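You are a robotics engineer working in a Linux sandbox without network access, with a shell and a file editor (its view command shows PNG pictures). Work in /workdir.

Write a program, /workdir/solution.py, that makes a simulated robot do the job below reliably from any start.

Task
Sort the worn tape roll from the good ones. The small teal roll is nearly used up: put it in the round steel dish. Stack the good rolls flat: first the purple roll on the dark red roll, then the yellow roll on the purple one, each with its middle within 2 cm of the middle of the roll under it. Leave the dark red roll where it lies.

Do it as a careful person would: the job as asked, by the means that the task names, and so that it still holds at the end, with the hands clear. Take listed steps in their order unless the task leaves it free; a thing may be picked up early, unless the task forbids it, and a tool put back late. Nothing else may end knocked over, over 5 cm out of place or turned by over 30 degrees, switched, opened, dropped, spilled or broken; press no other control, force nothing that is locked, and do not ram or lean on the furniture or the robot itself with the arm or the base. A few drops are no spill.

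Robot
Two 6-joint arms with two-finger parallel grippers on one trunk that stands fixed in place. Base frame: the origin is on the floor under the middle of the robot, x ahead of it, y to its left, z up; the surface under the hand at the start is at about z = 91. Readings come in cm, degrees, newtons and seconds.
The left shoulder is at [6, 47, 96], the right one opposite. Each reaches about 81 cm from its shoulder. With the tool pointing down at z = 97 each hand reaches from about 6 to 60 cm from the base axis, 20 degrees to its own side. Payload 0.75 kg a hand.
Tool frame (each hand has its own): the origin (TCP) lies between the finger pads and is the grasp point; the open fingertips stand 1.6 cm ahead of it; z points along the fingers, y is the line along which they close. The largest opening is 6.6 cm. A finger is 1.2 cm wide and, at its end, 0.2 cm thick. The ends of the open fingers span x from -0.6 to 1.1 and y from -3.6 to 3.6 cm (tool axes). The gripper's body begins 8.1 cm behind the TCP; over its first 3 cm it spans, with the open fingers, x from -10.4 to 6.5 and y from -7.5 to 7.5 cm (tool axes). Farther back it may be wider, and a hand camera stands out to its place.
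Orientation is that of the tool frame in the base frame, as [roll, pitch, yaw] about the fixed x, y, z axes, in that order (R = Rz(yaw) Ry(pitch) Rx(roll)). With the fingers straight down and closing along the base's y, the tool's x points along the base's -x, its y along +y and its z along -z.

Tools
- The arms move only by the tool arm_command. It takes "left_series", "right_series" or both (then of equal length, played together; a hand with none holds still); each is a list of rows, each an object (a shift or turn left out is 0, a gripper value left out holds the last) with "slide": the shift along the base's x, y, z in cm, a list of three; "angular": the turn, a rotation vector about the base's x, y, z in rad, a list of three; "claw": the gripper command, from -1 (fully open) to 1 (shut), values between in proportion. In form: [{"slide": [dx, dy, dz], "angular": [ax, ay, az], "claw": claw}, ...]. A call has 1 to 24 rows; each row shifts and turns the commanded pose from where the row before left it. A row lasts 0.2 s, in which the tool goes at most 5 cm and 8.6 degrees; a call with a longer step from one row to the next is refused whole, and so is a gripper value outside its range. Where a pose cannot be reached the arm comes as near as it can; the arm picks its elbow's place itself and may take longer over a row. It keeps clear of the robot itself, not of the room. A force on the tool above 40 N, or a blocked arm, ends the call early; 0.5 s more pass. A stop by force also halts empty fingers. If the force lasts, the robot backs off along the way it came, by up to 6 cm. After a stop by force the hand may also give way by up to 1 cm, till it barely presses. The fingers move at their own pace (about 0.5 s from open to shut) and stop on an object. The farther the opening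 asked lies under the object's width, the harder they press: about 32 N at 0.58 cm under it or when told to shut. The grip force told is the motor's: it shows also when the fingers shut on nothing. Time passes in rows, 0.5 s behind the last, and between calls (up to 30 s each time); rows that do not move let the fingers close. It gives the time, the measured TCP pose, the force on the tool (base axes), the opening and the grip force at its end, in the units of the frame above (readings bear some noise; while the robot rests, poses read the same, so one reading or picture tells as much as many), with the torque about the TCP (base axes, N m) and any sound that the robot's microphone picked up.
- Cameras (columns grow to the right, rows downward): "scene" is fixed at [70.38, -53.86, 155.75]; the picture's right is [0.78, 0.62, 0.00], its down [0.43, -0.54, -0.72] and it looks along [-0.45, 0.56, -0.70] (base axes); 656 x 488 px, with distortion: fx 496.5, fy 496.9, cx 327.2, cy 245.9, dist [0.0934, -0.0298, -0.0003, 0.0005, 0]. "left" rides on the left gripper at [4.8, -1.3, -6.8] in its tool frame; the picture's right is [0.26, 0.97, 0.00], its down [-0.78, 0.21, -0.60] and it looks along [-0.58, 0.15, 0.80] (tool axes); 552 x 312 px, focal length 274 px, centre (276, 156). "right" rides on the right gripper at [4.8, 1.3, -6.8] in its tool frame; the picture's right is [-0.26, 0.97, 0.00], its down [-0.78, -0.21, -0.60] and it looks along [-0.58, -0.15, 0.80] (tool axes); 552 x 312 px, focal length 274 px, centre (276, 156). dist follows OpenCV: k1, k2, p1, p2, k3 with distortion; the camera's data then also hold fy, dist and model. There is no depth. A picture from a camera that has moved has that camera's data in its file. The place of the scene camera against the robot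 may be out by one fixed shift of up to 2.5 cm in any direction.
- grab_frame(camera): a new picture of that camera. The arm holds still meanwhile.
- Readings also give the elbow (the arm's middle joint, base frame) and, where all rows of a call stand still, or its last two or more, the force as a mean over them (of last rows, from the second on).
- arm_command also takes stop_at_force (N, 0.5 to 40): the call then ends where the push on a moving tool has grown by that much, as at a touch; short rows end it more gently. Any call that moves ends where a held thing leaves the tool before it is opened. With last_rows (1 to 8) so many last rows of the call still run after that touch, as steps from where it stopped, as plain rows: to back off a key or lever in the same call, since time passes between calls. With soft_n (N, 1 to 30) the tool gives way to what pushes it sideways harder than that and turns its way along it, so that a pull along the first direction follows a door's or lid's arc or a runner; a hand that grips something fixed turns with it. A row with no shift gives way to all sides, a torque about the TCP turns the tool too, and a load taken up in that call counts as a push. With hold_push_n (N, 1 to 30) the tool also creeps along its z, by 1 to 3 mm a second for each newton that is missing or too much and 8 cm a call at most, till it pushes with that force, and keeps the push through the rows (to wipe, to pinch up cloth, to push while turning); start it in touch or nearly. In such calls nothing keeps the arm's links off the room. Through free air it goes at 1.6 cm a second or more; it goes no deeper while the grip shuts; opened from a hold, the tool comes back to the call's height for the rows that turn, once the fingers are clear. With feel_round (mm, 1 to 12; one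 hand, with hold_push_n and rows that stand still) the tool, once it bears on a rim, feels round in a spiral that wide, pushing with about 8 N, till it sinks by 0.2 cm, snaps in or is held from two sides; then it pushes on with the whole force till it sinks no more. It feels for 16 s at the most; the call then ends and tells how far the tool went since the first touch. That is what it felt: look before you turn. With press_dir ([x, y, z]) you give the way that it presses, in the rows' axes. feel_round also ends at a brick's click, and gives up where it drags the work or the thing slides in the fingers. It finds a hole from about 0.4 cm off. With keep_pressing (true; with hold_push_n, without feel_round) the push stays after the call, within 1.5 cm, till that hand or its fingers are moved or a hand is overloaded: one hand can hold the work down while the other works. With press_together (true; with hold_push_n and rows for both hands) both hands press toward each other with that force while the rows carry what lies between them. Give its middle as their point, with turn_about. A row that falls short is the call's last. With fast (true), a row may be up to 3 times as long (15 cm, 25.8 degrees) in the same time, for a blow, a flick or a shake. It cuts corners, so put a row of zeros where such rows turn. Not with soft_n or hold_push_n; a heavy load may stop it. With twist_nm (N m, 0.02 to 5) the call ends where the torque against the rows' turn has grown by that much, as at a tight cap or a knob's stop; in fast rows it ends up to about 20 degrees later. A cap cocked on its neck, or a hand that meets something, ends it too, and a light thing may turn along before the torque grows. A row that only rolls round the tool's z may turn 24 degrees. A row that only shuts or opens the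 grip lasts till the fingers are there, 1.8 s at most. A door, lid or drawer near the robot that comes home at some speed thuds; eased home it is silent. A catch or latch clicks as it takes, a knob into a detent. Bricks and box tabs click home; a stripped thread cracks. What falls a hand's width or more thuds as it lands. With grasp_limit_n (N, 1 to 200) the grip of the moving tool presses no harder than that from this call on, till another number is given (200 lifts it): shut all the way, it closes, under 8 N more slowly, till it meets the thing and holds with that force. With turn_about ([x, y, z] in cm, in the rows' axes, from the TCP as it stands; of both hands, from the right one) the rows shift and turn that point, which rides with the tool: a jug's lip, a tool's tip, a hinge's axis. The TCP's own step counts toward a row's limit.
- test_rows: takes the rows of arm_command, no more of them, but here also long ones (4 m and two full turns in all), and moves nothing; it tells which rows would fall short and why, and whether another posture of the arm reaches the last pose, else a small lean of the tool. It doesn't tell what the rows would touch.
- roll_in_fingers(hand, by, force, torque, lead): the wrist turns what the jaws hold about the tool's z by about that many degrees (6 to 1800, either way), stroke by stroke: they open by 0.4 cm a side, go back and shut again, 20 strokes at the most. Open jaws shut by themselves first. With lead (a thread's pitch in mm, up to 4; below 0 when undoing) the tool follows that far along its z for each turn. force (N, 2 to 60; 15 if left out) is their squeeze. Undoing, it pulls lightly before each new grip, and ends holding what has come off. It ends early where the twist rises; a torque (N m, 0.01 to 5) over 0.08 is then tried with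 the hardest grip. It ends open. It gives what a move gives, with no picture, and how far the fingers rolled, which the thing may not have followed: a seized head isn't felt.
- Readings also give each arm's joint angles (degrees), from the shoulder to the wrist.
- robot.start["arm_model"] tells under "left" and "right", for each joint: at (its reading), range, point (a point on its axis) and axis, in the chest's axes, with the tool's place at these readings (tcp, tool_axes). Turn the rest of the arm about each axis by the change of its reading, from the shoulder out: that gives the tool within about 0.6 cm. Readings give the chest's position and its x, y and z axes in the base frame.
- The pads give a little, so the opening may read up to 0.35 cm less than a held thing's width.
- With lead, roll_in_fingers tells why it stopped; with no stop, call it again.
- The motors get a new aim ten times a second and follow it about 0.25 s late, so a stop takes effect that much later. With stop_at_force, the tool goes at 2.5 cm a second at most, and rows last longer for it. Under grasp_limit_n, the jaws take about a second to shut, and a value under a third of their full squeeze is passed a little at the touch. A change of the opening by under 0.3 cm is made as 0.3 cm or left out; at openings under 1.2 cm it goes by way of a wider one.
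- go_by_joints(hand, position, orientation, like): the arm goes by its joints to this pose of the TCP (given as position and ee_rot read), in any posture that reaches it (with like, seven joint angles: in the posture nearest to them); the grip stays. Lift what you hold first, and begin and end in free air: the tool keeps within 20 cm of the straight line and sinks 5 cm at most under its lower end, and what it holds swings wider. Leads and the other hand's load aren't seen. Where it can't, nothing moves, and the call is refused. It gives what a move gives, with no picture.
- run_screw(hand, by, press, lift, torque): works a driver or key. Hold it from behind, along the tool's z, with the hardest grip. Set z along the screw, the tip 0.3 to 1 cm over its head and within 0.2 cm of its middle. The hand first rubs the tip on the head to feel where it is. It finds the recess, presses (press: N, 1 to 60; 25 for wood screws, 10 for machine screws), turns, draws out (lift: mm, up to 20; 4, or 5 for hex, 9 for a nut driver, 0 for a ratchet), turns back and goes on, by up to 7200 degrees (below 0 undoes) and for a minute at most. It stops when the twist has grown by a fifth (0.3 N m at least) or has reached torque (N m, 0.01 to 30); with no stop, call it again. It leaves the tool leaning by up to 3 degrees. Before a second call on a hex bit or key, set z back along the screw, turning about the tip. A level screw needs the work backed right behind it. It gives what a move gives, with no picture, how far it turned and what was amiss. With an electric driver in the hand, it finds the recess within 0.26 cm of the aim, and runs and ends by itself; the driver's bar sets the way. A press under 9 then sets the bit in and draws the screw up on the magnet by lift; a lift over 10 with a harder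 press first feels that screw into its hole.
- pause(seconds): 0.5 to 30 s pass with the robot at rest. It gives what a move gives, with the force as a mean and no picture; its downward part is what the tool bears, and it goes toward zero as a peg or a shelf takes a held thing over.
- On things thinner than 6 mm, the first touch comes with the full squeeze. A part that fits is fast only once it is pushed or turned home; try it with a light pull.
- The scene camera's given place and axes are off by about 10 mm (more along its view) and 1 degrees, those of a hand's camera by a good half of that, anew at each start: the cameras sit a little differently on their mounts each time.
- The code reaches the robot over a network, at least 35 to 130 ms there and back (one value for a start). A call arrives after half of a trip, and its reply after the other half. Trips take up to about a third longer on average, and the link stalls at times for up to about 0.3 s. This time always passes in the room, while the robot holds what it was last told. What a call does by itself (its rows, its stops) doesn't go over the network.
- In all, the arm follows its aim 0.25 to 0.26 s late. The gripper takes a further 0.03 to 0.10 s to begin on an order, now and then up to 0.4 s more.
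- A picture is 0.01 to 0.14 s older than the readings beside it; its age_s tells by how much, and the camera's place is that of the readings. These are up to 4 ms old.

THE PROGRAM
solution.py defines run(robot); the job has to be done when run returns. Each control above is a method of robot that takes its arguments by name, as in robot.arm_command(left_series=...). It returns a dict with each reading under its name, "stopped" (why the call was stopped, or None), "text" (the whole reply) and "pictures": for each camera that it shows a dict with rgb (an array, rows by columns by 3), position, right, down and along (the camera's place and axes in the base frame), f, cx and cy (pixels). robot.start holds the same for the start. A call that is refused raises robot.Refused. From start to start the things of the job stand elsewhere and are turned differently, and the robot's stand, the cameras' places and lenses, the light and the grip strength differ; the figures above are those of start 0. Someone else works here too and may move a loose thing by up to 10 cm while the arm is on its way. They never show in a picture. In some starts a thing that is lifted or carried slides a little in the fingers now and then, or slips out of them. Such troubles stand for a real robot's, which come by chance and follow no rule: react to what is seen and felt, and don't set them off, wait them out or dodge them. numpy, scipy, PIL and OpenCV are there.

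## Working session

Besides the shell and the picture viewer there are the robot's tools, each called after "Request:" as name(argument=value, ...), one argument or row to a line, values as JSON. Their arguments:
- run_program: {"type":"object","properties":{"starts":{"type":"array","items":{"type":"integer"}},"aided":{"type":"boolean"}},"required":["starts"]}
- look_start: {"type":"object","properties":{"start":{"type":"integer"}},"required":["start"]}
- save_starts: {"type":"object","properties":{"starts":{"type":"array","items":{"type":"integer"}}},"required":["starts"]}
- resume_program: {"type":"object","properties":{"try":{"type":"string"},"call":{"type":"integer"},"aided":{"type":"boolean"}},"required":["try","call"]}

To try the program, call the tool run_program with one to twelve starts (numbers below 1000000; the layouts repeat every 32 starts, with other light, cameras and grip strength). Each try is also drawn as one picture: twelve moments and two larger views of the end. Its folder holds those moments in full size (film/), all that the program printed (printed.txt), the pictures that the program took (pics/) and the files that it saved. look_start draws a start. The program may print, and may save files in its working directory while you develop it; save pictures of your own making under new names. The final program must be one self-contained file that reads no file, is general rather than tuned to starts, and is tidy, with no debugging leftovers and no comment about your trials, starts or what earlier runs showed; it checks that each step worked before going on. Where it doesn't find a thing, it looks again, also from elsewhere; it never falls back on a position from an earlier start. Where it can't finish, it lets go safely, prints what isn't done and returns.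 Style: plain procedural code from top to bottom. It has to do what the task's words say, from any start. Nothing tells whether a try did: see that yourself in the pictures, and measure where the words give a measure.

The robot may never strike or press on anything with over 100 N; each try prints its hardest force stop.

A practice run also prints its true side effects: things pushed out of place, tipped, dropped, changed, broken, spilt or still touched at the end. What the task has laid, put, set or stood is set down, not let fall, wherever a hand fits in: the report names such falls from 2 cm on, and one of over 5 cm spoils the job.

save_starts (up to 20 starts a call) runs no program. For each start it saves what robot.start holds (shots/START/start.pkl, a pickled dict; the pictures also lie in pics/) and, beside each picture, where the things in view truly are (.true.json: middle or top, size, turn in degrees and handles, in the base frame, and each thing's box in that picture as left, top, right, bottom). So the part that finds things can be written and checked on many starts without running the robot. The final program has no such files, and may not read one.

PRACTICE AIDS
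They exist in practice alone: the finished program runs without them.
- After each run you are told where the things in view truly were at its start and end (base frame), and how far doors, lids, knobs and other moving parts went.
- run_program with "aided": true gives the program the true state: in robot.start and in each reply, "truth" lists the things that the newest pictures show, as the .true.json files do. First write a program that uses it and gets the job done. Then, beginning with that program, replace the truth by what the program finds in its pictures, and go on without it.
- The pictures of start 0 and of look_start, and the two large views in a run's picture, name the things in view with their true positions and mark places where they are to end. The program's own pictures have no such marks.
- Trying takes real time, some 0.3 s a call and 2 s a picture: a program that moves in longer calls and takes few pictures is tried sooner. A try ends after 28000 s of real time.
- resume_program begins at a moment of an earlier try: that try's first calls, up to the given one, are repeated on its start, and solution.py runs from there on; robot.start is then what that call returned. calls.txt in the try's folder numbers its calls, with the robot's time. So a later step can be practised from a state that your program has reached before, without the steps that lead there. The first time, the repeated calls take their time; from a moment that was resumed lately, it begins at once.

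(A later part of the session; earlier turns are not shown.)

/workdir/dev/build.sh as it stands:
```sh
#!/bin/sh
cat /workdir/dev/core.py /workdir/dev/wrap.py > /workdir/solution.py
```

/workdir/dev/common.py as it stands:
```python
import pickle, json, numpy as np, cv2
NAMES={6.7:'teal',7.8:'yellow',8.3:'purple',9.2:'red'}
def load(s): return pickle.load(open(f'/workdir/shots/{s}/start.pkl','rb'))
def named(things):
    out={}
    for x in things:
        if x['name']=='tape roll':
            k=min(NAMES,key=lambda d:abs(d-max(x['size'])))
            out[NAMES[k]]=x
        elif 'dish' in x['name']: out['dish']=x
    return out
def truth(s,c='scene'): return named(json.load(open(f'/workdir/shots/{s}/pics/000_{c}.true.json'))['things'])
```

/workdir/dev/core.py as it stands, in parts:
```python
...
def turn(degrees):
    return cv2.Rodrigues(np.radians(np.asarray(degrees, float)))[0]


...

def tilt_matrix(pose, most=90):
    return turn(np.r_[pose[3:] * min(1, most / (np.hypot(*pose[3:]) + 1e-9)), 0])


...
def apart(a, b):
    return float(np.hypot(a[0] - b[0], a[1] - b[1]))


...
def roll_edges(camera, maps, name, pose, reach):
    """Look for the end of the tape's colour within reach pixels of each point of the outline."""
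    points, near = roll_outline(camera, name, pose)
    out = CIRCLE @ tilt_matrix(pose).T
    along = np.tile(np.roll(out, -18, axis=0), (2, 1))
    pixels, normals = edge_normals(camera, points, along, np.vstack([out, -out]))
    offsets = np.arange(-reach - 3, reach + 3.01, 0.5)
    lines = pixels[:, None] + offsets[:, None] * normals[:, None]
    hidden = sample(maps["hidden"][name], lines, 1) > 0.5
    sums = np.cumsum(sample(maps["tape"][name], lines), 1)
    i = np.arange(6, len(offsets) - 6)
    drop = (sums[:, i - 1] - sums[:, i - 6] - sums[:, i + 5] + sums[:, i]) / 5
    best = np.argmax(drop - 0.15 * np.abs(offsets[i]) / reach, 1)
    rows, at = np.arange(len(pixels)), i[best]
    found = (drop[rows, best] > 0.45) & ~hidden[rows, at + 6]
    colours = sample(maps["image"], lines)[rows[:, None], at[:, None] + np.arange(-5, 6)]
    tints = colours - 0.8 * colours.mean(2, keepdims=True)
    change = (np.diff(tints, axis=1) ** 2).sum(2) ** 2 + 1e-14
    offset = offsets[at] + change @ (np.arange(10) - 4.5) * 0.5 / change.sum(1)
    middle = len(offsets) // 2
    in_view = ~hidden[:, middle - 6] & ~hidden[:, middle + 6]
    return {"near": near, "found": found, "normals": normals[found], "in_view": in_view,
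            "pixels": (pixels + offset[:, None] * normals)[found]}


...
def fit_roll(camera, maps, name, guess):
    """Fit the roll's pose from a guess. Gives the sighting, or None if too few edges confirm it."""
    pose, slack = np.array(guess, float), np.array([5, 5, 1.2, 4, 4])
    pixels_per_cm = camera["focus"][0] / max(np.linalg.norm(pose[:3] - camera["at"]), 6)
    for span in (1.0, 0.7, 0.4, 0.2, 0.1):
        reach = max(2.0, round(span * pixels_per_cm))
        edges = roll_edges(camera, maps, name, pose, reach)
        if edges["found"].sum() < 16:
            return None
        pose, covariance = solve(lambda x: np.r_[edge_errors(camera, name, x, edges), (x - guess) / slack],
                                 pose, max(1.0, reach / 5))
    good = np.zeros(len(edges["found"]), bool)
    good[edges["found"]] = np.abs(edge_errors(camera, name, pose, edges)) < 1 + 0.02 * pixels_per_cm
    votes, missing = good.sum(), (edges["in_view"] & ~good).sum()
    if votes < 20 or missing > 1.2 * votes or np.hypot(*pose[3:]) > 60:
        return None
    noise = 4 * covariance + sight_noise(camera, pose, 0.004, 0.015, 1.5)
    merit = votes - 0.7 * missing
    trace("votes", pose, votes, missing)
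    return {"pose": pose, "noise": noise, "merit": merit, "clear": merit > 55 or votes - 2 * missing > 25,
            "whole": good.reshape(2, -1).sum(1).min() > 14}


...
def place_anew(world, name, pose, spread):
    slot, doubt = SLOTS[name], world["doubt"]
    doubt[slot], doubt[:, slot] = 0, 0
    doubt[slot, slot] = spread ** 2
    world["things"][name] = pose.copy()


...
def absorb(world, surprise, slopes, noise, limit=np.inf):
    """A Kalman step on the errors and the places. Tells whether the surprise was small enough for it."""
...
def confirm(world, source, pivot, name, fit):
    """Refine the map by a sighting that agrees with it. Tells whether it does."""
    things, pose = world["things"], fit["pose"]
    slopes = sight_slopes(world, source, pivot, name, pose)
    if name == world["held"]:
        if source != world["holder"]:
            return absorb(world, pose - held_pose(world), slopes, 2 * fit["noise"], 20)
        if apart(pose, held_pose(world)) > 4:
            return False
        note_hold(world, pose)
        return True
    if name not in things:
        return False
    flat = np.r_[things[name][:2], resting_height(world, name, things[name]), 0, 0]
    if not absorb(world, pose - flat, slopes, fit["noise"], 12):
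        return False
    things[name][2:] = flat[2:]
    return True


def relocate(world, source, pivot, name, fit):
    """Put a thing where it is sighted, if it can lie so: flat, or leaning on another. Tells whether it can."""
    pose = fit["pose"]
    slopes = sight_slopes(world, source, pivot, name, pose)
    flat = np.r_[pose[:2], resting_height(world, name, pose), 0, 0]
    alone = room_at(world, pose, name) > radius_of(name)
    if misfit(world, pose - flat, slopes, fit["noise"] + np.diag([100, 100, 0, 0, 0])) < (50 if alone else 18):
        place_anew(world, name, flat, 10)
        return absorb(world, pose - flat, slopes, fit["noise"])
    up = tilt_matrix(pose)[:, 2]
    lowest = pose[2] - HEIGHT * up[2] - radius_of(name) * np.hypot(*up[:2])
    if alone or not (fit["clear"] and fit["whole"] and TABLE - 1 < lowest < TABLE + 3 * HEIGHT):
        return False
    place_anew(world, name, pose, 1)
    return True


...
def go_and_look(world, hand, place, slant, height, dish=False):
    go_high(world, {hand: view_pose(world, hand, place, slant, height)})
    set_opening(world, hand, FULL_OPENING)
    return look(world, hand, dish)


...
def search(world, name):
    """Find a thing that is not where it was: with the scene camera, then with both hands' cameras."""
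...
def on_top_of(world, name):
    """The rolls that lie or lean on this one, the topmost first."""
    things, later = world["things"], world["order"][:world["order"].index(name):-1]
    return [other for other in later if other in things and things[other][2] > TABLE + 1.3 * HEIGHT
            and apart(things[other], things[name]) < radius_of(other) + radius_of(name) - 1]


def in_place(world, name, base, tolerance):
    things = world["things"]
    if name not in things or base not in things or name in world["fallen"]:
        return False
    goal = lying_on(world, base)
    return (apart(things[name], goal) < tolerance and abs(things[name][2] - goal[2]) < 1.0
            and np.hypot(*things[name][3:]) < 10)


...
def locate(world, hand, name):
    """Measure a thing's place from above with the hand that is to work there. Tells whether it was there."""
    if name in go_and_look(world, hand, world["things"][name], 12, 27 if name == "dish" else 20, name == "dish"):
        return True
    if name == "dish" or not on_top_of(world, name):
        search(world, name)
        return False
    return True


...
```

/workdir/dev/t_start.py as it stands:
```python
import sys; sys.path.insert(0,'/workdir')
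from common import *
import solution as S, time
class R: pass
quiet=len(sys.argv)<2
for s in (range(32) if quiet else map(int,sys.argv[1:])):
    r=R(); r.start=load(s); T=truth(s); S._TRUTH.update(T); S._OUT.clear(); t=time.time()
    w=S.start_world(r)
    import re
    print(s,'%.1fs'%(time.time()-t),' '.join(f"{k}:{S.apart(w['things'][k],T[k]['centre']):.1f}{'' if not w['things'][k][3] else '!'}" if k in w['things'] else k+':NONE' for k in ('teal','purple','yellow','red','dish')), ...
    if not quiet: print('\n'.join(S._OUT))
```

View /workdir/dev/m.png

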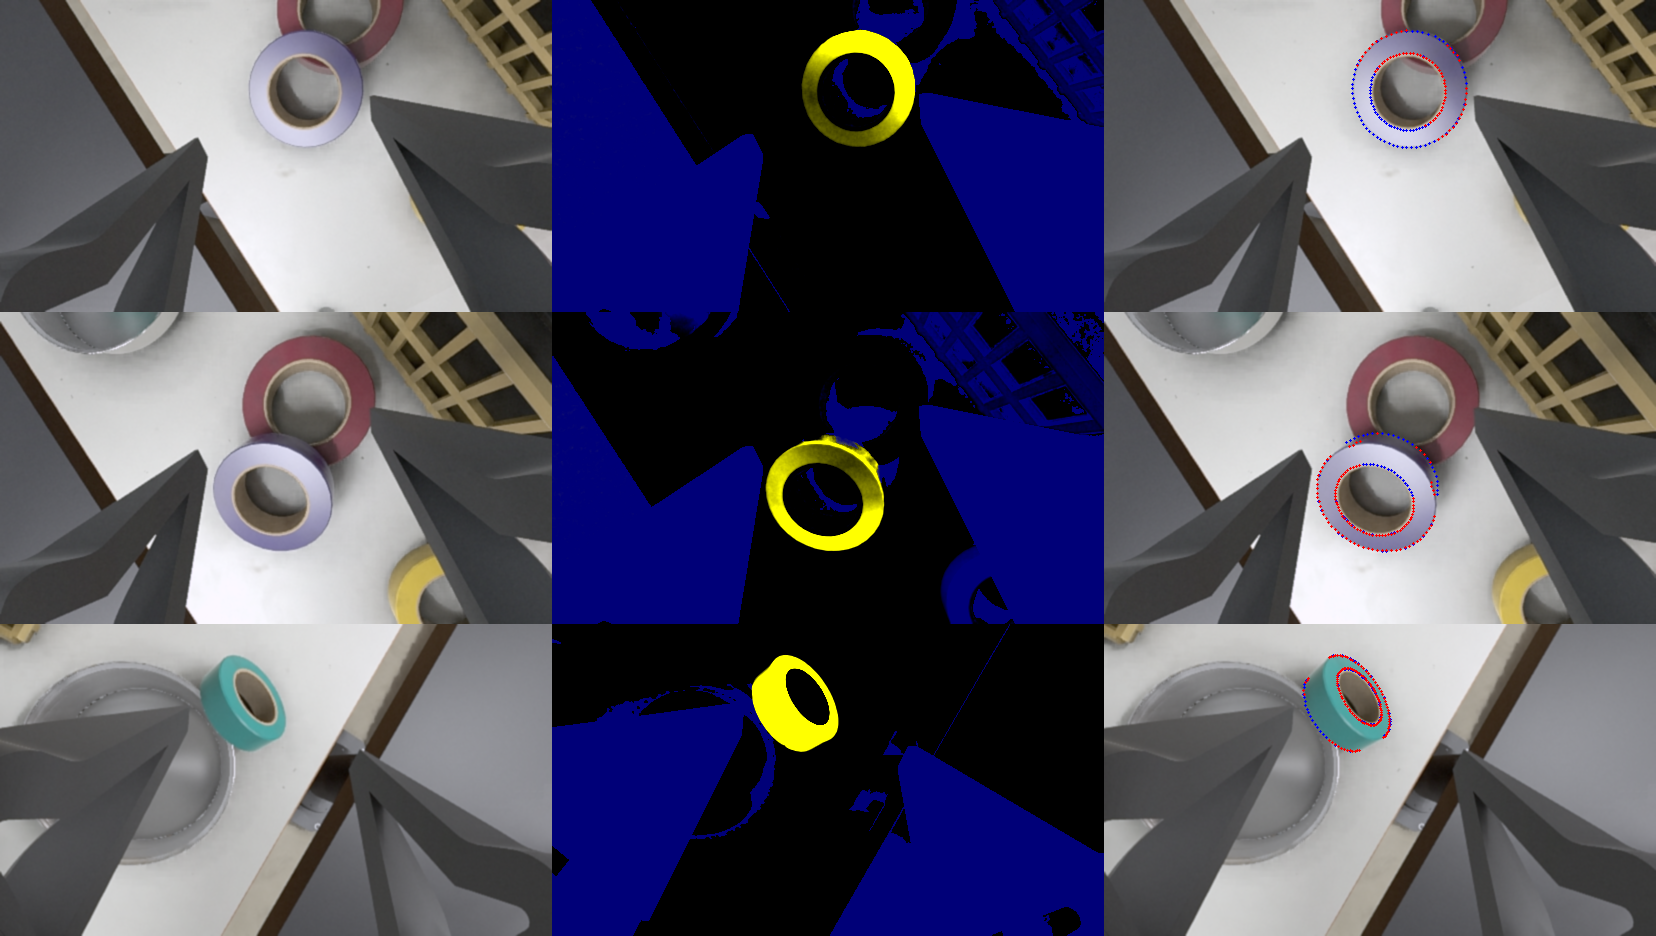

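```bash
cd /workdir/dev && python3 - <<'EOF'
s=open('core.py').read()
def rep(a,b,n=1):
    global s
    assert s.count(a)==n,(a,s.count(a))
    s=s.replace(a,b)
rep('''    if alone or not (fit["clear"]''','''    if not (fit["clear"]''')
rep('''    if not absorb(world, pose - flat, slopes, fit["noise"], 12):
        return False
    things[name][2:] = flat[2:]
    return True
''','''    if absorb(world, pose - flat, slopes, fit["noise"], 12):
        things[name][2:] = flat[2:]
        return True
    if tilt_of(things[name]) < 8 or np.linalg.norm((pose - things[name]) / [2.5, 2.5, 2.5, 12, 12]) > 1:
        return False
    place_anew(world, name, pose, 1)
    return True
''')
rep('''def tilt_matrix(pose, most=90):
    return turn(np.r_[pose[3:] * min(1, most / (np.hypot(*pose[3:]) + 1e-9)), 0])
''','''def tilt_of(pose):
    return float(np.hypot(*pose[3:]))


def tilt_matrix(pose, most=90):
    return turn(np.r_[pose[3:] * min(1, most / (tilt_of(pose) + 1e-9)), 0])
''')
rep('''or np.hypot(*pose[3:]) > 60:''','''or tilt_of(pose) > 70:''')
rep('''    return (apart(things[name], goal) < tolerance and abs(things[name][2] - goal[2]) < 1.0
            and np.hypot(*things[name][3:]) < 10)
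''','''    return apart(things[name], goal) < tolerance and abs(things[name][2] - goal[2]) < 1 and tilt_of(things[name]) < 10
''')
rep('''    if name in go_and_look(world, hand, world["things"][name], 12, 27 if name == "dish" else 20, name == "dish"):
        return True
    if name == "dish" or not on_top_of(world, name):
        search(world, name)
        return False
    return True
''','''    for slant, height in ((12, 27 if name == "dish" else 20), (36, 27)):
        if name in go_and_look(world, hand, world["things"][name], slant, height, name == "dish"):
            return True
    if name != "dish" and on_top_of(world, name):
        return True
    search(world, name)
    return False
''')
rep("(drop[rows, best] > 0.45)","(drop[rows, best] > 0.3)")
open('core.py','w').write(s)
EOF
./build.sh; python3 lg.py 012_start33:19:purple 012_start33:18:purple 012_start32:7:teal 010_start25:32:yellow 010_start24:36:yellow; python3 t_start.py
```

```text
012_start33:19:purple right ('89/44', array([ 39.7,  -8. ,  94.8,  13.6, -16.1])) [39.7 -7.7 94.9  0.   0. ]
012_start33:18:purple right ('118/16', array([ 39.7,  -7.9,  94.8,  12.9, -17.2])) [39.7 -7.7 94.9  0.   0. ]
012_start32:7:teal left ('131/0', array([ 34.7,   6.9,  95.3,  41.1, -26.3])) [34.9  8.4 95.5  0.   0. ]
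010_start25:32:yellow right ('52/1', array([ 46.3, -22.8,  91.2, -10.7,   5.6])) [ 46.  -22.   93.4   0.    0. ]
010_start24:36:yellow right ('79/7', array([ 46.2, -12.7,  91.9,  -7.4,   4.1])) [ 46.  -12.   93.4   0.    0. ]
0 1.4s teal:0.7 purple:0.7 yellow:0.7 red:0.6 dish:0.7 | scene t:128/6 y:117/25 p:112/1 r:137/0 d:69/0
1 1.6s teal:0.4 purple:0.3 yellow:0.6 red:0.6 dish:0.5 | scene t:96/8 y:88/47 p:114/5 r:89/13 d:66/0
2 1.7s teal:0.7 purple:0.6 yellow:0.5 red:0.6 dish:2.2 | scene t:138/2 y:138/0 p:120/3 r:124/4 d:70/0
3 1.6s teal:0.8 purple:0.8 yellow:1.0 red:0.9 dish:0.7 | scene t:70/57 y:130/9 p(no):67/56 r:114/9 d:66/0
4 1.1s teal:0.6 purple:0.3 yellow:0.7 red:0.5 dish:0.9 | scene t:132/4 y:138/5 p:129/6 r:132/9 d:83/0
5 1.5s teal:0.1 purple:0.2 yellow:0.2 red:0.3 dish:0.4 | scene t:133/1 y:133/2 p:127/4 r:111/0 d:68/0
6 1.7s teal:0.4 purple:0.4 yellow:0.5 red:0.3 dish:0.2 | scene t:133/0 y:138/5 p:127/2 r:128/3 d:65/0
7 1.3s teal:0.5 purple:0.4 yellow:0.3 red:0.1 dish:0.3 | scene t:135/2 y:119/1 p:134/2 r:140/2 d:73/0
8 1.6s teal:0.6 purple:0.5 yellow:0.4 red:0.6 dish:0.9 | scene t:130/0 y:123/10 p:134/3 r:125/9 d:82/0
9 1.7s teal:0.5 purple:0.6 yellow:0.8 red:0.7 dish:0.9 | scene y:130/12 p:133/9 r:113/14 d:54/0
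10 1.5s teal:0.3 purple:0.6 yellow:1.2 red:0.6 dish:0.4 | scene t:136/0 p:139/0 r:134/2 d:61/0
11 1.6s teal:0.3 purple:0.3 yellow:0.3 red:0.3 dish:0.2 | scene t:127/1 y:117/23 p:116/15 r:113/25 d:60/0
12 1.5s teal:0.4 purple:NONE yellow:0.2 red:0.3 dish:0.6 | scene t:122/4 y:123/10 r:106/31 d:74/0
13 1.6s teal:0.7 purple:0.6 yellow:0.5 red:0.5 dish:0.9 | scene t:135/0 y:136/8 p:129/1 r:129/4 d:65/0
14 1.4s teal:0.1 purple:0.2 yellow:0.2 red:0.1 dish:0.1 | scene t:144/0 y:143/0 p:141/3 r:143/1 d:49/0
15 1.4s teal:0.6 purple:0.3 yellow:0.3 red:0.2 dish:0.4 | scene t:123/5 p(no):62/65 r:98/29 d:69/0
16 1.5s teal:0.6 purple:0.5 yellow:0.4 red:0.6 dish:1.0 | scene y:105/17 p:140/2 r:78/49 d:86/0
17 1.6s teal:0.5 purple:0.4 yellow:0.3 red:0.4 dish:1.1 | scene t:122/0 y:121/16 p:78/45 r:104/17 d:74/0
18 1.5s teal:0.6 purple:0.6 yellow:0.7 red:0.7 dish:0.9 | scene t:126/0 y:124/14 r:93/30 d:68/0
19 1.5s teal:0.6 purple:0.3 yellow:0.5 red:0.3 dish:0.4 | scene t:126/13 y:126/9 p:138/2 r:123/1 d:86/0
20 1.4s teal:1.1 purple:0.8 yellow:0.8 red:1.4 dish:4.0 | scene t:114/4 d:62/0
21 1.6s teal:0.2 purple:0.2 yellow:0.4 red:0.3 dish:0.1 | scene t:113/3 y:118/18 p:122/2 r:122/4 d:65/0
22 1.7s teal:0.3 purple:0.2 yellow:0.5 red:0.2 dish:0.8 | scene t:134/2 y:127/17 p:129/1 r:130/1 d:63/0
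23 1.7s teal:0.1 purple:0.5 yellow:0.6 red:0.4 dish:0.0 | scene t:117/13 y:117/23 p:122/8 r:120/12 d:54/0
24 1.8s teal:0.3 purple:0.3 yellow:0.5 red:0.5 dish:0.5 | scene t:136/0 y:122/10 p:131/8 r:121/7 d:84/0
25 1.6s teal:0.9 purple:0.5 yellow:0.6 red:0.7 dish:0.8 | scene t:124/5 y:126/11 p:127/9 r:127/11 d:74/0
26 1.5s teal:0.6 purple:0.3 yellow:0.1 red:0.3 dish:0.4 | scene t:110/1 y:122/20 p:89/3 r:125/0 d:42/0
27 1.7s teal:0.4 purple:0.4 yellow:0.6 red:0.6 dish:0.7 | scene t:126/2 y:118/19 p:127/1 r:117/1 d:68/0
28 1.5s teal:0.1 purple:0.3 yellow:0.5 red:0.3 dish:0.3 | scene t:132/5 y:139/4 p:136/3 r:133/6 d:54/0
29 1.7s teal:0.3 purple:0.2 yellow:0.2 red:0.2 dish:0.6 | scene t:134/0 y:135/4 p:123/1 r:126/2 d:69/0
30 1.6s teal:1.1 purple:0.9 yellow:1.1 red:1.1 dish:1.0 | scene t:131/2 y:134/4 p:136/4 r:107/8 d:54/0
31 1.8s teal:0.6 purple:0.6 yellow:0.7 red:0.7 dish:0.7 | scene t:130/1 y:121/13 p:127/1 r:104/5 d:69/0
```

```bash
cd /workdir && ls && ls dev && cat dev/wrap.py && cat dev/build.sh
```

```text
dev
pics
runs
shots
solution.py
start0
build.sh
calls.py
col.py
common.py
core.py
core_v1.py
core_v2.py
crops.png
crops.py
depth.py
dish0.py
edgevar.py
fing.py
fing2.py
grip.png
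lg.py
m.png
mont.py
montage.py
mountX.pkl
odd.py
ov.py
pose0.py
pose1.py
pose2.py
pose3.py
radii.py
sheet.py
sheet2.py
sheet3.py
sheet_a.png
sheet_b.png
sheet_c.png
sheet_d.png
t_start.py
tab.py
tab2.py
vis0.py
wrap.py
zerr.py


# ======== development wrapper
import pickle as _pk, time as _tm, traceback as _tb
_LOG = []
_NAMES = {6.7: 'teal', 7.8: 'yellow', 8.3: 'purple', 9.2: 'red'}
_TRUTH = {}
_T = [0.0, None, 0]
_PARTS, _CHI, _DESC = [], [], []
def _named(things):
    out = {}
    for x in things or []:
        if x['name'] == 'tape roll':
            out[_NAMES[min(_NAMES, key=lambda d: abs(d - max(x['size'])))]] = x
        elif 'dish' in x['name']:
            out['dish'] = x
    return out
def _f(v):
    if isinstance(v, np.ndarray): return '[' + ' '.join(f'{a:.1f}' for a in v.ravel()) + ']'
    if isinstance(v, (float, np.floating)): return f'{v:.2f}'
    if isinstance(v, dict): return '{' + ' '.join(f'{k}={_f(a)}' for k, a in v.items()) + '}'
    return str(v)
_OUT = []
_VOTES = {}
def _say(*a):
    if _DESC:
        _OUT.append('      descend ' + ' '.join(_DESC)); _DESC.clear()
    _OUT.append(f"{_T[0]:.0f}s #{len(_LOG)} " + ' '.join(map(str, a)))
def trace(kind, world, *args):
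    if kind == 'votes':
        _VOTES[world.tobytes()] = f'{args[0]}/{args[1]}'
    elif kind == 'chi':
        _CHI.append(f'{args[0]:.0f}')
    elif kind == 'descend':
        _DESC.append(f"{args[1]:.1f}>{args[3]:.2f}f{_T[1][args[0] + '_wrist_force'][2]:.0f}")
    elif kind == 'fit':
        n, fit, ok = args
        if fit: _PARTS.append((n, fit, ok, ','.join(_CHI[:1] + _CHI[1:][-1:])))
        _CHI.clear()
    elif kind == 'look':
        parts = []
        for n, fit, ok, chi in _PARTS:
            p = fit['pose']; q = p if not ok else held_pose(world) if n == world['held'] else world['things'][n]
            s = f"{n}{'*' if n == world['held'] else ''}{'' if ok else '(no)'} {_VOTES.get(fit['pose'].tobytes())} x{chi}"
            s += f" ({q[0]:.1f},{q[1]:.1f},{q[2]:.1f}" + (f";{q[3]:.0f},{q[4]:.0f})" if q[3] or q[4] else f"|{p[2]-q[2]:.1f},{p[3]:.0f},{p[4]:.0f})")
            if n in _TRUTH:
                t = _TRUTH[n]; d = q[:3] - t['centre'] - np.array([0, 0, 2.1 if n == 'dish' else 1.2])
                s += f" d({d[0]:.1f},{d[1]:.1f},{d[2]:.1f})" + (f" T{t['tilt']}" if t['tilt'] else '')
            parts.append(s)
        _PARTS.clear()
        _say(f"p{_T[2]} {args[0]} e{_f(world['error'][args[0]])}", '  '.join(parts))
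    else:
        _say(kind, *[_f(a) for a in args], 'open', list(world['opening'].values()))
def _light(rep):
    rep = dict(rep)
    if rep.get('pictures'): rep['pictures'] = {c: {k: v for k, v in p.items() if k != 'rgb'} for c, p in rep['pictures'].items()}
    return rep
def _see(things):
    for n, t in _named(things).items():
        if n in _TRUTH and _HELD[0] != n and np.linalg.norm(np.subtract(t['centre'], _TRUTH[n]['centre'])) > 0.6:
            _say('TRUTH', n, 'moved', _TRUTH[n]['centre'], '->', t['centre'], 'tilt', t['tilt'])
        _TRUTH[n] = t
_HELD = [None]
_let_go, _pick = let_go, pick
def pick(world, name, grip):
    ok = _pick(world, name, grip)
    if ok: _HELD[0] = name
    _say('pick', name, ok, 'open', list(world['opening'].values()))
    return ok
def let_go(world):
    _HELD[0] = None
    _say('let go', world['held'], 'open', list(world['opening'].values()))
    _let_go(world)
class _Proxy:
    def __init__(self, robot):
        self.r = robot; self.start = robot.start; self.Refused = robot.Refused
        _see(self.start.get('truth'))
    def __getattr__(self, name):
        def call(**kw):
            rep = getattr(self.r, name)(**kw)
            _LOG.append((name, kw, _light(rep))); _T[0] = rep.get('time', _T[0])
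            if name == 'grab_frame': _T[2] += 1
            else: _T[1] = rep
            if rep.get('truth'): _see(rep['truth'])
            if rep.get('stopped'): _say('STOP', rep['stopped'])
            extra = [k for k in rep if any(w in k for w in ('sound', 'short', 'heard', 'hear'))]
            if extra: _say('NOTE', {k: rep[k] for k in extra})
            return rep
        return call
_FAKE = {'on': False, 'rng': None, 'plan': None}
def _fake(world, when, name):
    if _FAKE['on'] and (when, name) in _FAKE['plan'] and name in world['things']:
        _FAKE['plan'].remove((when, name)); r = _FAKE['rng']
        a, d = r.uniform(0, 6.28), r.choice([2.5, 4, 6, 8, 10])
        world['things'][name][:2] += d * np.array([np.cos(a), np.sin(a)])
        _say('FAKE', when, name, d, round(np.degrees(a)))
_set_on, _pick2 = set_on, pick
def set_on(world, base):
    _fake(world, 'set', base); return _set_on(world, base)
def pick(world, name, grip):
    _fake(world, 'pick', name); return _pick2(world, name, grip)
_DROP = {'on': True, 'left': ['teal', 'purple', 'yellow']}
_carry = carry
def carry(world, goal):
    name = world['held']
    if _DROP['on'] and name in _DROP['left'] and goal[2] > 94:
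        _DROP['left'].remove(name); r = _FAKE['rng']
        way = held_pose(world)[:2] - goal[:2]; way /= np.linalg.norm(way)
        d = r.uniform(2.5, 8.5) if name == 'teal' else r.uniform(3.5, 7.5)
        _carry(world, goal + np.r_[d * way, 0, 0, 0])
        _say('FAKE drop', name, round(d, 1))
        set_opening(world, world['holder'], wall_of(name) + 1.0)
        set_opening(world, world['holder'], 0)
    return _carry(world, goal)
_run = run
def run(robot):
    t = _tm.process_time()
    _FAKE['rng'] = np.random.default_rng(int(robot.start['pictures']['scene']['rgb'].sum()))
    _FAKE['plan'] = [('set', 'dish'), ('set', 'red'), ('set', 'purple'), ('pick', ('teal', 'purple', 'yellow')[_FAKE['rng'].integers(3)])]
    try:
        _run(_Proxy(robot))
    except Exception:
        _say(_tb.format_exc()); print(_tb.format_exc())
    _say('cpu', round(_tm.process_time() - t, 1))
    if not globals().get('_REPLAY'):
        open('trace.txt', 'w').write('\n'.join(_OUT) + '\n')
        _pk.dump((_light(robot.start), _LOG), open('log.pkl', 'wb'))
    print('picks', sum(' pick ' in l for l in _OUT), 'searches', sum(' search ' in l for l in _OUT), 'moved', sum('TRUTH' in l for l in _OUT), 'stops', sum('STOP' in l for l in _OUT), 'notes', sum('NOTE' in l for l in _OUT))
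#!/bin/sh
cat /workdir/dev/core.py /workdir/dev/wrap.py > /workdir/solution.py
```

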